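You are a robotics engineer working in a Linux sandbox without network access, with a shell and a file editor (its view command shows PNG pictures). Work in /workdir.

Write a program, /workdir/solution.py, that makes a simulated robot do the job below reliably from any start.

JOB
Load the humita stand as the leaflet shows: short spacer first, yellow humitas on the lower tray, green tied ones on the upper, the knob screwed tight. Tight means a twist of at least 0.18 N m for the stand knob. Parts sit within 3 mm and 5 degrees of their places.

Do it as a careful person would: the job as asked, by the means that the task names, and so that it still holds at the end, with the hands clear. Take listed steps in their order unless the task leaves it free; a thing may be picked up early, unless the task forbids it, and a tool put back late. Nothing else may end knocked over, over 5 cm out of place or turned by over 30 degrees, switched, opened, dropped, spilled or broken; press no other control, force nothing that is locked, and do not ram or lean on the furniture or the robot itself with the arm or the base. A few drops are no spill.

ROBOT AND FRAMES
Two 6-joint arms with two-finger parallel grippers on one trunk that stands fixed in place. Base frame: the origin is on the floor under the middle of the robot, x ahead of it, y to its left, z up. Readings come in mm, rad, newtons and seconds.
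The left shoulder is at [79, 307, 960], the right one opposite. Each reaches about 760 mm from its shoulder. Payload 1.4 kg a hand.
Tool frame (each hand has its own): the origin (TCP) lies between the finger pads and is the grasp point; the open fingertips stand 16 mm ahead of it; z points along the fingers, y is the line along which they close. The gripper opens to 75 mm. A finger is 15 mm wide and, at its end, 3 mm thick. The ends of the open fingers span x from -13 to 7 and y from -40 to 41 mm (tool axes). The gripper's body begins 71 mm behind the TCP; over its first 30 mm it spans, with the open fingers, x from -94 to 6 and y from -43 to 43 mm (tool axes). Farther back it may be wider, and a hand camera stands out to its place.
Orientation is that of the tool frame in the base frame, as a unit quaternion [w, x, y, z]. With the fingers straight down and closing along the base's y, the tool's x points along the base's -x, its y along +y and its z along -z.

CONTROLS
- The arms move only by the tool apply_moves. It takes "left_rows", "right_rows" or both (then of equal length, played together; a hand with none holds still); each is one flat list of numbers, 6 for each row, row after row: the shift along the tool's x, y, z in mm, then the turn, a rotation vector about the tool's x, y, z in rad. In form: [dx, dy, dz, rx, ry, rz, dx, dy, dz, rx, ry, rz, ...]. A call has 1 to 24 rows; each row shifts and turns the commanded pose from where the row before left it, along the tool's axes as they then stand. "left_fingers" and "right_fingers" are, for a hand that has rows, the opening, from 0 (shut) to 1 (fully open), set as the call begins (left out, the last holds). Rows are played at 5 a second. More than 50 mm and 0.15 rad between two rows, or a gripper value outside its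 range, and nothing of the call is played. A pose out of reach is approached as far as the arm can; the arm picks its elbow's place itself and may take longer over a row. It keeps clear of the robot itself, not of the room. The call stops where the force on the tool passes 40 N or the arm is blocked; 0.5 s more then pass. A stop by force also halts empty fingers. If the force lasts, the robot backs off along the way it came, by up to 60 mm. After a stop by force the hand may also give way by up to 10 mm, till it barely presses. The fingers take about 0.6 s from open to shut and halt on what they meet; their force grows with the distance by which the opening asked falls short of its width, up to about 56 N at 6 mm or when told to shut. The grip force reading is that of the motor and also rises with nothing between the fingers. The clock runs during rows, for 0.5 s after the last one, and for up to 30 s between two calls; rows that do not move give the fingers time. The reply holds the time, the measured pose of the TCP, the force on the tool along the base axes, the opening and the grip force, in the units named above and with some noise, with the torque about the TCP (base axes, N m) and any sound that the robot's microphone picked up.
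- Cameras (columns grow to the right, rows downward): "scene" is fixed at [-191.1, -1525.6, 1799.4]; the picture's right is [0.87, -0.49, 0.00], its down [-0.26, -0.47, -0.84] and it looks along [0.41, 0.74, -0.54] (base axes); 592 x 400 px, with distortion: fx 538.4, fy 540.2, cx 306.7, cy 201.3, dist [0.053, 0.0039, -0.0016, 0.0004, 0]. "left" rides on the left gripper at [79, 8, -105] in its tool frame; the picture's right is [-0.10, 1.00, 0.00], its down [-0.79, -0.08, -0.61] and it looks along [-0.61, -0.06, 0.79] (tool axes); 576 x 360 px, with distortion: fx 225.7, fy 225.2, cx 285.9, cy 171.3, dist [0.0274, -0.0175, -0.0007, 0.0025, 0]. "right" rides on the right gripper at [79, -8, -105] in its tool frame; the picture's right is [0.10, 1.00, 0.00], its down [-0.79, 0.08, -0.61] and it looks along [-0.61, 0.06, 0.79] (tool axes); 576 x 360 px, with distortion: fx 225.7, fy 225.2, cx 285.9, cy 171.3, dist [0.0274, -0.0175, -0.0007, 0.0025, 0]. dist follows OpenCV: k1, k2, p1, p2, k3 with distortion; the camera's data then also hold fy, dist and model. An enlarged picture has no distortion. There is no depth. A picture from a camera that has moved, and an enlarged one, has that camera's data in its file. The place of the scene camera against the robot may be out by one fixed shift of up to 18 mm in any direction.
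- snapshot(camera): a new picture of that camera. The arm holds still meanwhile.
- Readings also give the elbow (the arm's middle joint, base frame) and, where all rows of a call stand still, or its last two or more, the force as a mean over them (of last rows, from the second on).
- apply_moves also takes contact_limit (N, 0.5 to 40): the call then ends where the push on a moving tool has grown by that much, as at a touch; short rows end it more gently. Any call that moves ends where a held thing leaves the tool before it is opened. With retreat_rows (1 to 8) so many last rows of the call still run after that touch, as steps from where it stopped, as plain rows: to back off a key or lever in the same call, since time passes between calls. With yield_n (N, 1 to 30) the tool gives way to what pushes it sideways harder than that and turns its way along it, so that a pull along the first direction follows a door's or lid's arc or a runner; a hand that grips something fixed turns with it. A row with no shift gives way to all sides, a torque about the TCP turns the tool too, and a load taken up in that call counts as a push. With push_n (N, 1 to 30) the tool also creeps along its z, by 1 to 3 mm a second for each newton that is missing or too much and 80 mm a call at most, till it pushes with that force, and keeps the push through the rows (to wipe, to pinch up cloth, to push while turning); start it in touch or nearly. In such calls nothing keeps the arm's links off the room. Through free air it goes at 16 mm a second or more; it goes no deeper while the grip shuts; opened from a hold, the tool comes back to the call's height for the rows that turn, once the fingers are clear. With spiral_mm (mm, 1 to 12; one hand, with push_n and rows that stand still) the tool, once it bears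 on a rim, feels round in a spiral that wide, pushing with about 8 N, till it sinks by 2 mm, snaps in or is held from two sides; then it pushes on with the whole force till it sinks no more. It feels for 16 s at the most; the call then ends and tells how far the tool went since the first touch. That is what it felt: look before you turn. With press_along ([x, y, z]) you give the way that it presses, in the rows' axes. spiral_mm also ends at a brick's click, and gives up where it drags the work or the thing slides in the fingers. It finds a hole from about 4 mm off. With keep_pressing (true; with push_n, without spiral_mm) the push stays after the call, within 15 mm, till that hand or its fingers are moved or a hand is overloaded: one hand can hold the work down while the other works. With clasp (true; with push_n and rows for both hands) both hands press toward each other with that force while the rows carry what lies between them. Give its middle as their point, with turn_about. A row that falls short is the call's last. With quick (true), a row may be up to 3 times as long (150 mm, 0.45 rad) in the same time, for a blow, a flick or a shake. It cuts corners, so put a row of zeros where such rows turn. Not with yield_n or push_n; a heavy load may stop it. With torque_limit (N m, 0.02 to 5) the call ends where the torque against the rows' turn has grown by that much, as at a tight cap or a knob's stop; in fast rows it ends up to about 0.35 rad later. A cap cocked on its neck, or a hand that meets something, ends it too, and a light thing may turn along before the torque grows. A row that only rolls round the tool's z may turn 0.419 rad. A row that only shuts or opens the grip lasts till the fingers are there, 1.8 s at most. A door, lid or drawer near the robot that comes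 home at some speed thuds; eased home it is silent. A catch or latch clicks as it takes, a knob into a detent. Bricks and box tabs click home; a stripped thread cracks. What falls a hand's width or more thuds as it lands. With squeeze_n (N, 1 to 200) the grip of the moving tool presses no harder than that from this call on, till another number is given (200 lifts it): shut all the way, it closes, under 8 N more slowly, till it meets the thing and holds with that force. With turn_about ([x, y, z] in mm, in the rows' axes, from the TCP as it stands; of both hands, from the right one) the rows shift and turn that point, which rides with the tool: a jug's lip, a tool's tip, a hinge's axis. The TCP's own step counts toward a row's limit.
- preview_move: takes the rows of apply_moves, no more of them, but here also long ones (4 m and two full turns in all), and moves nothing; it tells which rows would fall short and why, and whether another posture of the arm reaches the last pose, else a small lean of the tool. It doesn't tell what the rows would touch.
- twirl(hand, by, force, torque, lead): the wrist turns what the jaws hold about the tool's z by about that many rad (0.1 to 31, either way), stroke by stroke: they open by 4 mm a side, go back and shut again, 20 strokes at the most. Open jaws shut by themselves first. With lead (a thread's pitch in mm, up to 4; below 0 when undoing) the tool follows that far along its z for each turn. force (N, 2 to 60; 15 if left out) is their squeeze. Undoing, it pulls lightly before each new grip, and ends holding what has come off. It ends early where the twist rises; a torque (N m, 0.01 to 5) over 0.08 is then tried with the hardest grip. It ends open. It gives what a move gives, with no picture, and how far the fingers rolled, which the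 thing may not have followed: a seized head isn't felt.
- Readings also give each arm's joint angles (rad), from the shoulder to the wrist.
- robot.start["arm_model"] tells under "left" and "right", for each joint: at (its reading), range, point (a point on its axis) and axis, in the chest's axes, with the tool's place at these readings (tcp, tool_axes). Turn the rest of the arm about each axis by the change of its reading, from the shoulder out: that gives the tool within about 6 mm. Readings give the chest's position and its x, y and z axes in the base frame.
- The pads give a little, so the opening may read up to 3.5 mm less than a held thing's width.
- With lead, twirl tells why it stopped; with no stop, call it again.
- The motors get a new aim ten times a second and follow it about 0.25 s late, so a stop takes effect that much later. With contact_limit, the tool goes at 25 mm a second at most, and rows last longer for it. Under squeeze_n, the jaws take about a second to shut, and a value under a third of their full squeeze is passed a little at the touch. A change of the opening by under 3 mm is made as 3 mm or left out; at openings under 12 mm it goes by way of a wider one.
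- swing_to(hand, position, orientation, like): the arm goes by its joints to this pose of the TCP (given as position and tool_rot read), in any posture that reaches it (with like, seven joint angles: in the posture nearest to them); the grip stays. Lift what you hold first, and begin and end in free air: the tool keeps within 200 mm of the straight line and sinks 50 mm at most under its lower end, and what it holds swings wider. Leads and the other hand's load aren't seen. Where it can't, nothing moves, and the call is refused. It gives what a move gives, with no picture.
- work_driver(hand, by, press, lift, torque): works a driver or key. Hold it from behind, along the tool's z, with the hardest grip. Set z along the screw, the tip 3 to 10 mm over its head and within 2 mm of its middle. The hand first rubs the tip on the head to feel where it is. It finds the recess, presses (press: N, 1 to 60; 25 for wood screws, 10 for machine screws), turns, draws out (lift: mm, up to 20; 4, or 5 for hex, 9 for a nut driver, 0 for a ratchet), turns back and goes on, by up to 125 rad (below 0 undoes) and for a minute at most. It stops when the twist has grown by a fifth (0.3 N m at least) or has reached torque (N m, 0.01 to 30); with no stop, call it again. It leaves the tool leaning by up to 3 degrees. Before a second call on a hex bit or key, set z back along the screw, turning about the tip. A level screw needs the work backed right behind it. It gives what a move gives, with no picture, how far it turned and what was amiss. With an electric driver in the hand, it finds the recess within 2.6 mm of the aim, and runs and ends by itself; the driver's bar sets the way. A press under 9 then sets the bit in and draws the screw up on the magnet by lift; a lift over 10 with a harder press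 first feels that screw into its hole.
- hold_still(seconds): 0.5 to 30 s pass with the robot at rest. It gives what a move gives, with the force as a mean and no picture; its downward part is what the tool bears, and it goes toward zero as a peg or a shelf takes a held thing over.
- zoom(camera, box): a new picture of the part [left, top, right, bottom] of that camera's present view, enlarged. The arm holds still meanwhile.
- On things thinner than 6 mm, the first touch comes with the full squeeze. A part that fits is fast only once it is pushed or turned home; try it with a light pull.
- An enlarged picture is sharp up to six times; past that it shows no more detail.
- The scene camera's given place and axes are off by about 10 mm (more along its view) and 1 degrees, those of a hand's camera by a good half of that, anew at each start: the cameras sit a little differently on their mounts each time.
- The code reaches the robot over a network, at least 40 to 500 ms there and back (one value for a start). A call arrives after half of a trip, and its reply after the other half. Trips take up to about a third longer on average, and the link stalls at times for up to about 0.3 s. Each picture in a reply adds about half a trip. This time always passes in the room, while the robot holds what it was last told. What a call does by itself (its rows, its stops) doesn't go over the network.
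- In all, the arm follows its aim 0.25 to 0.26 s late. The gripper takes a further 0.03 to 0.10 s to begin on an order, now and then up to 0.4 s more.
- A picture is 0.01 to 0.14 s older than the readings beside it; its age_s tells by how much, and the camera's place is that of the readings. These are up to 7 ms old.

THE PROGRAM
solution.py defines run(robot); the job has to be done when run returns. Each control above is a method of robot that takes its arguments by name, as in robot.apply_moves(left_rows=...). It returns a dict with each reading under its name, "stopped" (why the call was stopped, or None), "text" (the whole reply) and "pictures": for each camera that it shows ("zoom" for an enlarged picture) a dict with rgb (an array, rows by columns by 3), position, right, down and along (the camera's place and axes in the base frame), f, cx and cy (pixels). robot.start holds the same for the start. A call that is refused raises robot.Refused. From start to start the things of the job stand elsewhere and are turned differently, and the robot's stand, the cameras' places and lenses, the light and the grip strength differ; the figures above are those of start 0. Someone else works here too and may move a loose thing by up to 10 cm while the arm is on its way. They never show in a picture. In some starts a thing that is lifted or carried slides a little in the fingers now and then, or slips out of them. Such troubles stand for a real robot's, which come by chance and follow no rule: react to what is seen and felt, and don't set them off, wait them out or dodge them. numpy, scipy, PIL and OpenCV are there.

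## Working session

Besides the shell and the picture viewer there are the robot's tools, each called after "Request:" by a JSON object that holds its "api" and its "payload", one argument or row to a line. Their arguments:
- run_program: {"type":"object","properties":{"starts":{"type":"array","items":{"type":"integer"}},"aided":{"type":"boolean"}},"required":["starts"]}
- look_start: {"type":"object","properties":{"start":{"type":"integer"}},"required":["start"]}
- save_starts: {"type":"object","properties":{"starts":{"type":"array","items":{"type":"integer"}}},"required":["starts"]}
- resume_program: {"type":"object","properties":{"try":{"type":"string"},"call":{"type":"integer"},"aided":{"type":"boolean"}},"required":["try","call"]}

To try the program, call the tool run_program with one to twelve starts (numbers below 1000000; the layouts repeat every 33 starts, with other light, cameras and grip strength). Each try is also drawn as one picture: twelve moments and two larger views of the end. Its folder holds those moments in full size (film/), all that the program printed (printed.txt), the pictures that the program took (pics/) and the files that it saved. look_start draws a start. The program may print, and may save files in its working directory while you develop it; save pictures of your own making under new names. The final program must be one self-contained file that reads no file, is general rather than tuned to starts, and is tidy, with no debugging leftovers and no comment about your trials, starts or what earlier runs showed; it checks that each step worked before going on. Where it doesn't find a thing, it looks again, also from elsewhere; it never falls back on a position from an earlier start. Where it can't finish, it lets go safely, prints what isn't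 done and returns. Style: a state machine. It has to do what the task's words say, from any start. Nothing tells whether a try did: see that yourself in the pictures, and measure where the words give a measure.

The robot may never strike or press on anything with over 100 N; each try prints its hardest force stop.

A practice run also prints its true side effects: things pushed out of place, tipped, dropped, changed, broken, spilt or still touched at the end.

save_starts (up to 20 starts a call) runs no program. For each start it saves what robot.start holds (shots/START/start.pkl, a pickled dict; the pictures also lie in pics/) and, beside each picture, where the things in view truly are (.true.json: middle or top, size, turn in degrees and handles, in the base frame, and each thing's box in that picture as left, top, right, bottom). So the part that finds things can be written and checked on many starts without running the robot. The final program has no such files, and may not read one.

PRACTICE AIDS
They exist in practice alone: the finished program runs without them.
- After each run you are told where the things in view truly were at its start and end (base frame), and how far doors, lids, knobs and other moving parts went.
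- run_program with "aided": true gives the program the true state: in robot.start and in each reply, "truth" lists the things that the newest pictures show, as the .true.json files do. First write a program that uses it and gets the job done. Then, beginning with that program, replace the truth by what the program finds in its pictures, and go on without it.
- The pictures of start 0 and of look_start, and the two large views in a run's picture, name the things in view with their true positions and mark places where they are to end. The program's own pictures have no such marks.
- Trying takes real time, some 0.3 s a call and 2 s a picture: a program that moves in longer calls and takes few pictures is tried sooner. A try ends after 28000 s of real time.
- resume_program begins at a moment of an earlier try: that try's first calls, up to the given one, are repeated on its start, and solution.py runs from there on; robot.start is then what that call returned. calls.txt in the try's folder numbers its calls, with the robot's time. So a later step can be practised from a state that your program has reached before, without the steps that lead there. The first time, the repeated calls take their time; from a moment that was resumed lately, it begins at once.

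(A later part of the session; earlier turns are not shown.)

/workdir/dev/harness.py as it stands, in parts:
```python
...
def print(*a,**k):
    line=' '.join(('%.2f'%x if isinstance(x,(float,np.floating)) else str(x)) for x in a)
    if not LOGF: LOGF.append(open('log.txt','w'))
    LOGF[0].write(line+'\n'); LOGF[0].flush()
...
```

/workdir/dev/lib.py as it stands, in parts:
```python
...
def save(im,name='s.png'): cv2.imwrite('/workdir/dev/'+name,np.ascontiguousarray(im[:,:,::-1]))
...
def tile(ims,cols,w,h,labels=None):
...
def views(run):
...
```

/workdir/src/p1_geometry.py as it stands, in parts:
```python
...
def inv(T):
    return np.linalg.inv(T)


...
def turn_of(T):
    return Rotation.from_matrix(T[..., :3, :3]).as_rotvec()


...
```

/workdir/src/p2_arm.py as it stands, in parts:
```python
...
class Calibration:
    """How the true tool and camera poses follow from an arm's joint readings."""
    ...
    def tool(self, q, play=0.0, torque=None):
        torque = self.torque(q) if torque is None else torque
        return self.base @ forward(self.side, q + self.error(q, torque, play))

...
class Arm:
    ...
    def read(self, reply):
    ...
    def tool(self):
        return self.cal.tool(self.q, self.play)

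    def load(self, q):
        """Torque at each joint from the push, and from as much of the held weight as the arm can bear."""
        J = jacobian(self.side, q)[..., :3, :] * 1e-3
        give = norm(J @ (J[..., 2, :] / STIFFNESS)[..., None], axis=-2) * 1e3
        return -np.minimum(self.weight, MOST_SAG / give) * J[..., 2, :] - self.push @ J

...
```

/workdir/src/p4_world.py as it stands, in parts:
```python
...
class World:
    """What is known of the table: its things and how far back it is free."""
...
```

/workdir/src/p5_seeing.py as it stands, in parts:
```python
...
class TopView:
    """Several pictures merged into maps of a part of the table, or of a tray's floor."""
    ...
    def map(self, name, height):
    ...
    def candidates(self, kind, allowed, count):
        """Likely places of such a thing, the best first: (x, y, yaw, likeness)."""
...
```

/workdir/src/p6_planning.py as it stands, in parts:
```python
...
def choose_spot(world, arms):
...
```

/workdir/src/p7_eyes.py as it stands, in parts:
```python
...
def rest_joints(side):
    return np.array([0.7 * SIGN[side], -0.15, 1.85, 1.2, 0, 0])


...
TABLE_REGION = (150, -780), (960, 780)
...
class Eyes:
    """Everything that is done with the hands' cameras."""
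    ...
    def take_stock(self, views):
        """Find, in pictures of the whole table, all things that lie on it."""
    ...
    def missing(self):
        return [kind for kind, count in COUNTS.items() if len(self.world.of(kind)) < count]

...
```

```bash
cd /workdir && for s in 5 6 8 11 16 17 18; do echo "--- $s"; grep -v "^    \|^  File\|^Trace\|^$" runs/027_start$s/log.txt | cut -c1-170 | sed '/^EXC/,$d' | tail -n +2; done; cat dev/v.py dev/tt.py; python dev/tt.py 027_start14 102-135
```

```text
--- 5
  cal True [14, 12] 0.29
#### call 77 t=157 survey
  things bo(471,-336) bo(452,188) tr(659,168) tr(681,-423) fo(709,-105) ye(479,319) ye(455,226) ye(395,306) ye(449,147) gr(388,-102) gr(467,-374) gr(472,-296) gr(483,-468
#### call 102 t=203 choose
== aside green humita right tilt 20 cost 0.7 from [ 387.7 -102.2  740.4] to [ 590. -240.  740.] yaw 0
  meas 105 [ 0.4  0.1 -0.1] [0.2 0.1 0.1] 0.99
  meas 107 [-1.2 -1.3  0. ] [ 0.2 -0.2 -0.2] 1.00
  gripped 110 43.50 6.50 [-0.4  0.   1.2] [ 0.1  0.2 -0. ]
  inhand 112 [-0.4  0.  -0.1] [ 0.1 -0.8 -0.2]  [100.   65.7] w 43.20 tilt []
  inhand 114 [ 0.1 -0.   0.1] [ 0.  -0.2 -0.1]  [100.   65.7] w 43.20 tilt [1]
--- 6
  cal True [14, 13] 0.29
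#### call 77 t=166 survey
  things bo(427,243) bo(413,-255) tr(623,-325) tr(633,285) fo(629,14) ye(366,56) ye(435,451) ye(425,280) ye(423,172) gr(382,-419) gr(411,-292) gr(432,-132) gr(411,-215) k
#### call 102 t=252 choose
== aside green humita right tilt 10 cost 0.7 from [ 432.3 -132.4  746.3] to [ 485. -465.  740.] yaw -15
  meas 105 [-0.1  1.  -0.3] [-0.1 -0.4 -0.3] 1.00
  meas 107 [-0.3 -0.5  0.3] [ 0.1 -0.1  0. ] 1.00
  gripped 110 43.30 5.00 [-0.4  0.1  1.4] [ 0.3  0.4 -0. ]
  inhand 112 [-0.2 -0.2  0.5] [ 0.1 -1.6  0.2]  [100.   62.9] w 43.30 tilt [7]
  inhand 114 [-0.4 -0.   0.4] [ 0.1 -0.  -0. ]  [100.   64.3] w 43.30 tilt [2, 7]
--- 8
  cal True [14, 12] 0.33
#### call 77 t=136 survey
  things bo(456,-385) bo(454,62) tr(683,-449) tr(663,145) fo(705,-115) ye(444,228) ye(451,100) ye(456,-56) ye(454,22) gr(464,-378) gr(453,-501) gr(552,-680) gr(714,-263) 
#### call 102 t=162 choose
== aside green humita right tilt 10 cost 0.2 from [ 463.7 -377.7  745.7] to [ 455. -405.  746.] yaw -15
  meas 105 [ 0.2 -0.9  0.6] [-0.2  0.   0.8] 1.00
  meas 107 [ 0.4 -0.9  0. ] [ 0.2 -0.2 -0.1] 1.00
  gripped 109 43.40 6.50 [0.3 0.1 2.7] [ 0.2 -0.   0. ]
  inhand 111 [0.1 0.  0.5] [ 0.1 -1.5  0.1]  [100.   61.4] w 43.40 tilt []
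  inhand 113 [ 0.1 -0.2 -0.1] [ 0.1 -0.2  0.1]  [100.   62.9] w 43.40 tilt [1]
--- 11
  cal True [12, 13] 0.31
#### call 77 t=131 survey
  things bo(302,-171) bo(320,305) tr(521,448) tr(542,-340) fo(567,56) ye(271,112) ye(323,450) ye(320,265) ye(502,240) gr(302,-157) gr(322,-415) gr(410,-75) gr(526,-87) kn
#### call 102 t=196 choose
== aside green humita right tilt 10 cost 0.5 from [409.7 -75.  739.9] to [ 305. -270.  746.] yaw 0
  meas 105 [-0.9  0.4  0.2] [ 0.2  0.1 -0.2] 0.99
  meas 107 [-0.6 -0.2  0.2] [ 0.1 -0.2  0.1] 1.00
  gripped 110 43.40 7.90 [0.8 0.  3.2] [ 0.1  0.  -0. ]
  inhand 112 [-0.5  0.1  0.2] [ 0.1 -0.9 -0.1]  [100.   61.4] w 43.40 tilt []
  inhand 114 [ 0.3 -0.  -0.2] [ 0.  -0.5  0. ]  [100.   61.4] w 43.40 tilt [1]
--- 16
  cal True [14, 14] 0.24
#### call 80 t=140 survey
  things bo(366,-367) bo(373,174) tr(598,-348) tr(596,289) fo(555,-134) ye(336,339) ye(374,134) ye(370,211) ye(634,-4) gr(365,-544) gr(322,-54) gr(363,-329) gr(407,-198) 
#### call 105 t=210 choose
== aside green humita left tilt 10 cost 0.6 from [322.1 -54.1 740. ] to [500. 135. 740.] yaw -30
  meas 107 [0.2 0.1 0.2] [0.  0.  0.1] 1.00
  meas 109 [-0.5 -0.3  0. ] [0.  0.1 0.1] 1.00
  gripped 112 43.50 5.00 [0.5 0.1 2.8] [ 0.3  0.2 -0. ]
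  inhand 114 [ 0.1 -0.   1. ] [-0.1 -0.9  0. ]  [100.   61.4] w 43.50 tilt [8, 13]
  inhand 116 [ 0.3 -0.  -0.1] [-0.1 -0.1  0.1]  [100.   61.4] w 43.50 tilt [1, 8, 13]
--- 17
  cal True [14, 12] 0.28
#### call 77 t=127 survey
  things bo(415,79) bo(410,-402) tr(625,155) tr(630,-465) fo(612,-137) ye(377,5) ye(475,-57) ye(413,119) ye(430,230) gr(375,-496) gr(443,-540) gr(397,-296) gr(410,-362) k
#### call 103 t=172 choose
== aside yellow humita right tilt 5 cost 0.5 from [475.  -57.3 744.1] to [ 365. -135.  740.] yaw 90
  meas 106 [-1.   0.7  0.2] [1.  0.1 0. ] 1.00
  meas 108 [-0.1 -0.8  0.1] [ 0.  -0.2  0.1] 1.00
  gripped 110 44.40 6.70 [-0.7  0.1 -0.7] [ 0.4  0.2 -0. ]
  inhand 112 [-0.1  0.5  0.2] [ 0.1 -0.2 -0.7]  [92.7 58.6] w 44.40 tilt [19]
  inhand 114 [ 0.1 -0.  -0.5] [ 0.3  0.  -0.3]  [95.1 58.6] w 44.40 tilt [19]
--- 18
  cal True [13, 13] 0.30
#### call 78 t=133 survey
  things bo(408,194) bo(413,-280) tr(633,-403) tr(655,299) fo(658,26) ye(354,340) ye(403,47) ye(407,155) ye(364,220) gr(418,-357) gr(366,-155) gr(412,-272) gr(405,-461) k
#### call 103 t=169 choose
== aside long spacer left tilt 25 cost 0.3 from [488.7 -46.  739.7] to [485. 105. 740.] yaw 15
  meas 105 [-2.1  0.6  0.4] [-0.1  0.   0. ] 1.00
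  meas 107 [-0.7  0.7 -0. ] [0. 0. 0.] 1.00
  gripped 112 24.30 29.80 [-0.4  0.4 -0.8] [ 0.1  0.2 -0.2]
  inhand 114 NONE  [] w 24.30 tilt [1]
  inhand 116 NONE  [] w 24.30 tilt [1]
exec(open('/workdir/dev/lib.py').read())
V=[v for v in views(sys.argv[1]) if any(int(a.split('-')[0])<=v.n<=int(a.split('-')[-1]) or a in v.who for a in sys.argv[3:] if a[0].isdigit()) or any(a in v.who[:1] for a in sys.argv[3:])]
cols=int(sys.argv[2]); w=min(576,1440//cols)
save(tile([overlay(v) for v in V],cols,w,w*5//8,[f'{v.n} {v.arm.side[0]} '+'<'.join(v.who[:2]) for v in V]))
exec(open('/workdir/dev/lib.py').read())
for v in views(sys.argv[1]):
    if len(sys.argv)>2 and not any(int(a.split('-')[0])<=v.n<=int(a.split('-')[-1]) for a in sys.argv[2:]): continue
    print(v.n,v.who[0],' | '.join('%s %s %s %s'%(t['name'].split()[0][:3]+t['name'].split()[-1][:2],','.join('%g'%c for c in t['centre']),'%g'%t['yaw'],t.get('tilt') or '') for t in v.truth or [] if 'board' not in t['name'] and 'leaf' not in t['name']))
102 overview stefo 544,-39,813 44  | shosp 577,118,751 -109  | stetr 579,373,755 0  | chehu 401,115,758 -93  | chehu 359,231,758 0  | chehu 487,147,752 -86  | chehu 329,401,758 85  | lonsp 325,62,758 134  | stetr 577,-328,755 -78  | swehu 349,-106,758 -130  | swehu 361,-195,758 -5  | swehu 339,-284,758 -158  | swehu 304,-411,757 80 6 | stakn 381,-14,756 -86 
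104 remeasure stefo 544,-39,813 44  | shosp 577,118,751 -109  | stetr 579,373,755 0  | chehu 401,115,758 -93  | chehu 359,231,758 0  | chehu 487,147,752 -86  | chehu 329,401,758 85  | lonsp 325,62,758 134  | stetr 577,-328,755 -78  | swehu 349,-106,758 -130  | swehu 361,-195,758 -5  | swehu 339,-284,758 -158  | swehu 304,-411,757 80 6 | stakn 381,-14,756 -86 
106 remeasure stefo 544,-39,813 44  | shosp 577,118,751 -109  | stetr 579,373,755 0  | chehu 401,115,758 -93  | chehu 359,231,758 0  | chehu 487,147,752 -86  | chehu 329,401,758 85  | lonsp 325,62,758 134  | stetr 577,-328,755 -78  | swehu 349,-106,758 -130  | swehu 361,-195,758 -5  | swehu 339,-284,758 -158  | swehu 304,-411,757 80 6 | stakn 381,-14,756 -86 
108 remeasure stefo 544,-39,813 44  | shosp 577,118,751 -109  | stetr 579,373,755 0  | chehu 401,115,758 -93  | chehu 359,231,758 0  | chehu 487,147,752 -86  | chehu 329,401,758 85  | lonsp 325,62,758 134  | stetr 577,-328,755 -78  | swehu 349,-106,758 -130  | swehu 361,-195,758 -5  | swehu 339,-284,758 -158  | swehu 304,-411,757 80 6 | stakn 381,-14,756 -86 
110 remeasure stefo 544,-39,813 44  | shosp 577,118,751 -109  | stetr 579,373,755 0  | chehu 401,115,758 -93  | chehu 359,231,758 0  | chehu 487,147,752 -86  | chehu 329,401,758 85  | lonsp 325,62,758 134  | stetr 577,-328,755 -78  | swehu 349,-106,758 -130  | swehu 361,-195,758 -5  | swehu 339,-284,758 -158  | swehu 304,-411,757 80 6 | stakn 381,-14,756 -86 
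128 remeasure stefo 610,-99,813 28  | shosp 577,118,751 -109  | stetr 579,373,755 0  | chehu 401,115,758 -93  | chehu 359,231,758 0  | chehu 487,147,752 -86  | chehu 329,401,758 85  | lonsp 325,62,758 134  | stetr 577,-328,755 -78  | swehu 349,-106,758 -130  | swehu 361,-195,758 -5  | swehu 339,-284,758 -158  | swehu 304,-411,757 80 6 | stakn 381,-14,756 -86 
130 remeasure stefo 610,-99,813 28  | shosp 577,118,751 -109  | stetr 579,373,755 0  | chehu 401,115,758 -93  | chehu 359,231,758 0  | chehu 487,147,752 -86  | chehu 329,401,758 85  | lonsp 325,62,758 134  | stetr 577,-328,755 -78  | swehu 349,-106,758 -130  | swehu 361,-195,758 -5  | swehu 339,-284,758 -158  | swehu 304,-411,757 80 6 | stakn 381,-14,756 -86 
134 overview stefo 610,-99,813 28  | shosp 577,118,751 -109  | stetr 579,373,755 0  | chehu 401,115,758 -93  | chehu 359,231,758 0  | chehu 487,147,752 -86  | chehu 329,401,758 85  | lonsp 325,62,758 134  | stetr 577,-328,755 -78  | swehu 349,-106,758 -130  | swehu 361,-195,758 -5  | swehu 339,-284,758 -158  | swehu 304,-411,757 80 6 | stakn 381,-14,756 -86 
135 overview stefo 610,-99,813 28  | shosp 577,118,751 -109  | stetr 579,373,755 0  | chehu 401,115,758 -93  | chehu 359,231,758 0  | chehu 487,147,752 -86  | chehu 329,401,758 85  | lonsp 325,62,758 134  | stetr 577,-328,755 -78  | swehu 349,-106,758 -130  | swehu 361,-195,758 -5  | swehu 339,-284,758 -158  | swehu 304,-411,757 80 6 | stakn 381,-14,756 -86 
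```

```bash
cd /workdir && ls runs/027_start14 runs/027_start14/film | head -60; sed -n 116,130p runs/027_start14/calls.txt | cut -c1-200; python - <<'E'
exec(open('/workdir/dev/lib.py').read())
V=views('027_start15')
for v in V:
    if v.n<80: print(v.n,v.arm.side,v.who[:2],v.eye.round())
L=[v for v in V if v.arm.side=='left' and v.who[0]=='sight_tray']
save(tile([v.rgb for v in L[:6]+L[-16:-13]],3,480,300,[v.n for v in L[:6]+L[-16:-13]]))
E
```

```text
runs/027_start14:
calls.txt
ck_0000.pkl
ck_0077.pkl
ck_0102.pkl
ck_0118.pkl
ck_0130.pkl
ck_0132.pkl
ck_0157.pkl
ck_0164.pkl
ck_0176.pkl
ck_0186.pkl
ck_0198.pkl
ck_0212.pkl
ck_0228.pkl
ck_0241.pkl
ck_0242.pkl
ck_0245.pkl
ck_0270.pkl
ck_0286.pkl
ck_0305.pkl
ck_0315.pkl
ck_0320.pkl
ck_0325.pkl
ck_0329.pkl
ck_0333.pkl
ck_0337.pkl
ck_0341.pkl
ck_0345.pkl
ck_0349.pkl
ck_0353.pkl
ck_0357.pkl
ck_0361.pkl
ck_0365.pkl
ck_0369.pkl
end_0373.pkl
film
film.png
log.txt
pics
printed.txt
solution.py
views.pkl

runs/027_start14/film:
00_0s.png
01_25s.png
02_47s.png
03_92s.png
04_117s.png
05_159s.png
06_232s.png
07_318s.png
08_418s.png
09_579s.png
10_719s.png
11_865s.png
116 290.3 s apply_moves
117 291.9 s apply_moves
118 293.6 s apply_moves
119 296.4 s apply_moves
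120 299.6 s apply_moves
121 301.1 s apply_moves
122 302.6 s apply_moves
123 304.1 s apply_moves
124 305.8 s apply_moves
125 307.5 s apply_moves
126 310.0 s apply_moves
127 313.7 s apply_moves
128 314.3 s zoom
129 317.6 s apply_moves
130 318.2 s zoom
6 right ['overview', 'calibrate_roughly'] [ 214. -423. 1100.]
7 right ['overview', 'calibrate_roughly'] [ 214. -423. 1100.]
9 right ['overview', 'calibrate_roughly'] [ 315. -408. 1078.]
10 right ['overview', 'calibrate_roughly'] [ 315. -408. 1078.]
11 right ['sight_tray', 'calibrate_roughly'] [ 315. -408. 1078.]
13 right ['overview', 'calibrate_roughly'] [ 332. -177. 1077.]
14 right ['overview', 'calibrate_roughly'] [ 332. -177. 1077.]
15 right ['sight_tray', 'calibrate_roughly'] [ 332. -177. 1077.]
17 right ['overview', 'calibrate_roughly'] [ 221. -159. 1099.]
18 right ['overview', 'calibrate_roughly'] [ 221. -159. 1099.]
19 right ['sight_tray', 'calibrate_roughly'] [ 221. -159. 1099.]
22 left ['overview', 'calibrate_roughly'] [ 214.  423. 1101.]
23 left ['overview', 'calibrate_roughly'] [ 214.  423. 1101.]
25 left ['overview', 'calibrate_roughly'] [ 316.  408. 1079.]
26 left ['overview', 'calibrate_roughly'] [ 316.  408. 1079.]
28 left ['overview', 'calibrate_roughly'] [ 332.  178. 1078.]
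29 left ['overview', 'calibrate_roughly'] [ 332.  178. 1078.]
31 left ['overview', 'calibrate_roughly'] [ 220.  161. 1100.]
32 left ['overview', 'calibrate_roughly'] [ 220.  161. 1100.]
34 left ['sight_tray', 'calibrate'] [398. -24. 997.]
36 left ['sight_tray', 'calibrate'] [470.  72. 998.]
38 left ['sight_tray', 'calibrate'] [364.   9. 995.]
40 left ['sight_tray', 'calibrate'] [421.  39. 998.]
42 left ['sight_tray', 'calibrate'] [422.  39. 997.]
44 left ['sight_tray', 'calibrate'] [423.  38. 998.]
46 left ['sight_tray', 'calibrate'] [422.  39. 996.]
48 left ['sight_tray', 'calibrate'] [422.  39. 996.]
50 left ['sight_tray', 'calibrate'] [422.  39. 996.]
52 left ['sight_tray', 'calibrate'] [327. -46. 998.]
55 right ['sight_tray', 'calibrate'] [ 392. -307. 1035.]
57 right ['sight_tray', 'calibrate'] [ 239. -260. 1033.]
59 right ['sight_tray', 'calibrate'] [ 372. -391.  918.]
61 right ['sight_tray', 'calibrate'] [ 231. -414.  998.]
63 right ['sight_tray', 'calibrate'] [ 427. -495.  917.]
65 right ['sight_tray', 'calibrate'] [ 387. -614. 1000.]
67 right ['sight_tray', 'calibrate'] [ 563. -355.  939.]
70 right ['sight_tray', 'calibrate'] [ 558. -188.  885.]
72 right ['sight_tray', 'calibrate'] [414. -92. 951.]
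74 right ['sight_tray', 'calibrate'] [ 262. -139.  998.]
78 right ['overview', 'calibrate_roughly'] [ 192. -547. 1074.]
79 right ['overview', 'calibrate_roughly'] [ 192. -547. 1074.]
```

View /workdir/dev/s.png

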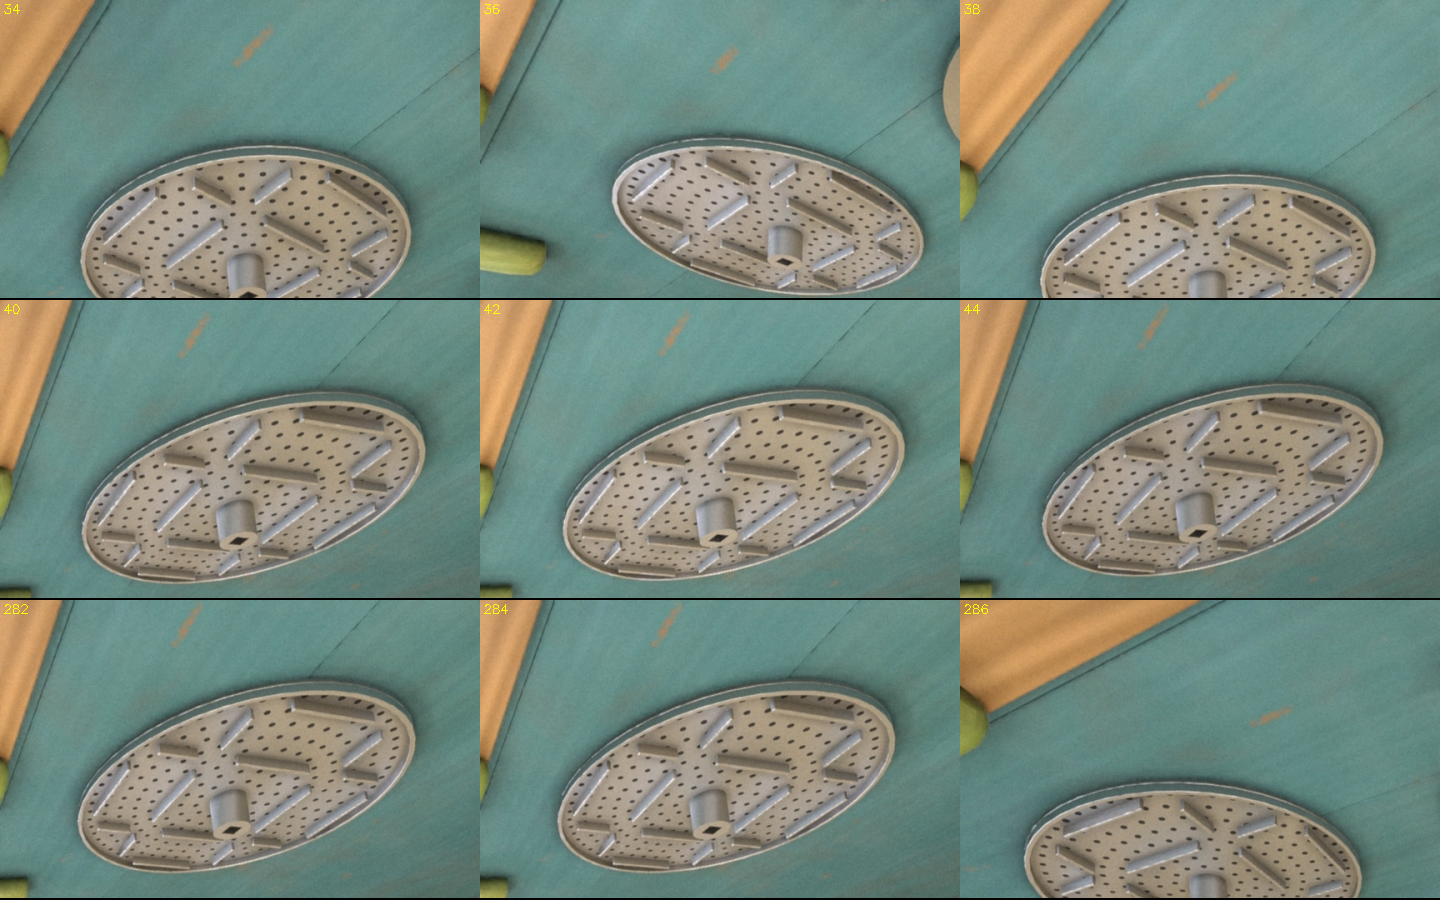

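```bash
cd /workdir && python - <<'E'
exec(open('/workdir/dev/lib.py').read())
import os
for r in sorted(glob.glob('runs/02[67]_start*')):
    if not os.path.exists(r+'/views.pkl'): continue
    L=pickle.load(open(r+'/views.pkl','rb'))
    for side in('right','left'):
        d=[d for d in L if d['side']==side]; 
        f=[x for x in d if x['who'][0]=='overview'][2]
        c0=Calibration(side); c=Calibration(side,d[-1]['cal'])
        X=inv(c0.tool(f['q'])@c0.mount)@c.tool(f['q'])@c.mount
        print(r[5:],side,np.degrees(c.part['offset']),'cam',X[:3,3].round(),np.degrees(turn_of(X)).round(1),'rough',sum(x['who'][:2]==['sight_tray','calibrate_roughly'] for x in d))
V=views('027_start15')
for v in V:
    if v.n<33 and v.who[0]=='overview': v.arm.table_colour=[w for w in V if w.arm.side==v.arm.side][-1].arm.table_colour
ims=[]
for n in (22,25,28,31):
    vs=[v for v in V if v.n in(n,n+1)]
    top=TopView(vs,*TABLE_REGION,4.0); print(n,top.candidates('tray',1,2)); ims.append((top.map('steel',5).T[::-1,::-1]*255).astype('u1'))
save(tile([v.rgb for v in V if v.n in(25,26)]+ims,3,480,300))
E
```

```text
026_start1 right [ 0.    0.43 -0.05  0.09  2.4  -1.34] cam [  1.  -7. -10.] [ 0.9 -0.7 -2.7] rough 4
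026_start1 left [-0.    0.4   0.52  0.77 -1.32  0.41] cam [-4. -1. -3.] [1.2 0.3 0.8] rough 4
026_start12 right [-0.    0.43  0.8   2.82  1.66  3.85] cam [  8.  -0. -24.] [ 3.6 -3.6  3.8] rough 4
026_start12 left [ 0.    0.08 -0.11 -0.91  5.5   2.48] cam [ 5. -7. -7.] [-3.2 -4.5 -1. ] rough 4
026_start22 right [-0.   -0.42 -0.15 -2.45 -1.4   2.18] cam [ -3. -10.   3.] [-3.9 -0.6  2.4] rough 5
026_start22 left [0.   0.65 0.74 3.37 0.43 0.94] cam [-6. -4.  1.] [ 3.3 -1.3 -0.6] rough 5
026_start3 right [ 0.    0.48 -0.73 -0.18  2.52  0.25] cam [  4.  -3. -16.] [-0.2 -1.5 -1.4] rough 4
026_start3 left [-0.    0.35  0.44  0.8  -0.58  1.27] cam [-4.  1. -3.] [ 0.7 -0.8  1.3] rough 3
027_start11 right [ 0.    0.48 -0.78  0.54 -0.23 -3.  ] cam [-4. -0.  1.] [-0.3  2.5 -2.5] rough 2
027_start11 left [-0.    0.63 -0.12  0.89 -3.38  1.62] cam [-1.  4. -9.] [1.6 0.9 3.2] rough 3
027_start14 right [ 0.    0.3   0.31  1.51  1.15 -2.2 ] cam [-0. -1.  1.] [ 1.3  1.4 -2. ] rough 3
027_start14 left [-0.    0.38  0.08  1.11 -1.03 -0.13] cam [0. 2. 3.] [1.4 0.2 0. ] rough 4
027_start15 right [ 0.    0.26 -0.16  1.79  0.17  2.23] cam [ 7. -7. -2.] [ 1.2 -0.6  2.7] rough 11
027_start15 left [0.   0.62 0.05 5.04 0.66 1.23] cam [-0. -7.  3.] [ 4.8 -2.2 -1. ] rough 6
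027_start16 right [-0.    0.18  0.47  1.27 -1.21  3.38] cam [13.  2. -5.] [ 0.6 -1.7  3.8] rough 4
027_start16 left [ 0.    0.23 -0.06 -0.76  0.36 -1.67] cam [-1.  4. -5.] [-1.1  1.1 -1.6] rough 4
027_start17 right [-0.    0.92  0.2  -0.51 -0.14 -2.62] cam [-7. -5. -7.] [-0.6  1.9 -1.7] rough 4
027_start17 left [ 0.    0.94 -0.2  -0.1   0.64  1.48] cam [ 7.  2. -5.] [-0.5 -1.2  0.7] rough 2
027_start18 right [-0.    0.01  0.22 -1.85 -1.57 -1.73] cam [-2. -8. -6.] [-2.3  2.3 -0.7] rough 3
027_start18 left [ 0.    0.41  0.41  0.96  1.32 -0.12] cam [-2. -2. -2.] [-0.  -0.5 -1.3] rough 3
027_start5 right [-0.    0.05 -0.04 -0.14 -2.33  0.38] cam [-3. -8. -8.] [-1.3  1.2  1.8] rough 4
027_start5 left [ 0.   -0.06  1.05  2.96 -0.24  1.45] cam [  4.  -5. -11.] [ 3.8 -1.3 -0.1] rough 2
027_start6 right [-0.    1.14 -0.5  -2.76  1.04 -0.08] cam [-8. -2. -5.] [-3.  -1.1 -0.9] rough 4
027_start6 left [ 0.   -0.4   0.31 -0.68  1.12 -0.24] cam [0. 2. 4.] [-1.3 -0.3 -0.8] rough 3
027_start8 right [-0.    0.24 -0.32  0.23 -2.4   0.24] cam [ -3.  -7. -13.] [-0.1  1.5  1.6] rough 4
027_start8 left [ 0.   -0.15  1.14  3.06 -1.14 -3.88] cam [-9. -2. -9.] [ 4.   3.  -3.4] rough 2
22 [(np.float32(286.0), np.float32(668.0), np.float64(0.0), np.float32(0.52460974)), (np.float32(274.0), np.float32(428.0), np.float64(0.0), np.float32(0.3556497))]
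25 [(np.float32(802.0), np.float32(-60.0), np.float64(0.0), np.float32(0.5041144)), (np.float32(746.0), np.float32(396.0), np.float64(0.0), np.float32(0.43653968))]
28 [(np.float32(802.0), np.float32(388.0), np.float64(0.0), np.float32(0.5792545)), (np.float32(778.0), np.float32(-464.0), np.float64(0.0), np.float32(0.50757045))]
31 [(np.float32(278.0), np.float32(-28.0), np.float64(0.0), np.float32(0.43025735)), (np.float32(718.0), np.float32(400.0), np.float64(0.0), np.float32(0.4177835))]
```

View /workdir/dev/s.png

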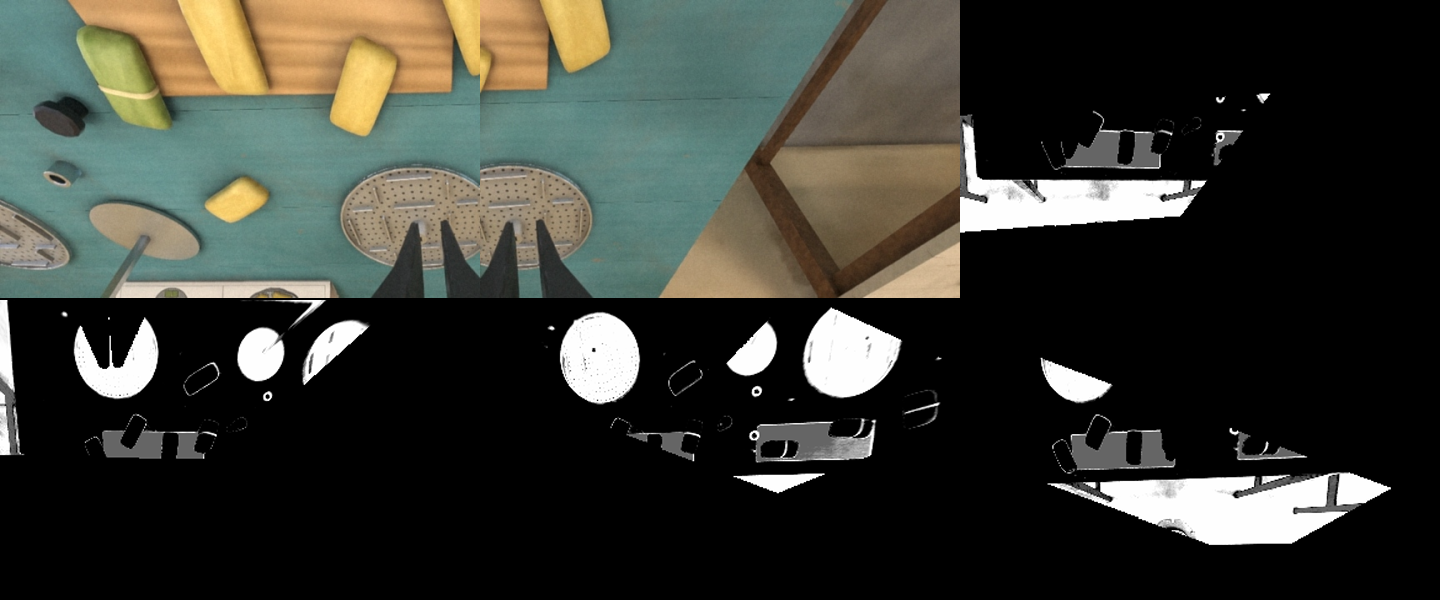

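```bash
cd /workdir && cat > dev/mem.py <<'E'
exec(open('/workdir/dev/lib.py').read())
import tracemalloc,resource
def rss(): return resource.getrusage(resource.RUSAGE_SELF).ru_maxrss//1024
print('base',rss())
V=[v for v in views(sys.argv[1]) if 78<=v.n<=103 and v.who[0]=='overview']
print(len(V),V[0].rgb.shape,rss())
class C: pass
cell=C(); cell.world=World(); 
arms={v.arm.side:v.arm for v in V}
cell.arms=[arms['right'],arms['left']]
for a in cell.arms: a.q=rest_joints(a.side)
e=Eyes(cell)
tracemalloc.start(); t=time.process_time()
e.take_stock(V); print('stock',time.process_time()-t,[x>>20 for x in tracemalloc.get_traced_memory()],rss(),e.missing())
del V; tracemalloc.reset_peak(); t=time.process_time()
s=choose_spot(cell.world,cell.arms); print('spot',time.process_time()-t,[x>>20 for x in tracemalloc.get_traced_memory()],rss(),s[:2,3])
E
python dev/mem.py 027_start6; du -sh runs; df -h /workdir | tail -1; env | grep -i thread
```

```text
base 94
16 (358, 576, 3) 147
stock 8.53288027 [138, 313] 467 []
spot 37.175516937000005 [0, 122] 467 [546. -96.]
2.5G	runs
/dev/vda        252G  4.0G   78G   5% /
```

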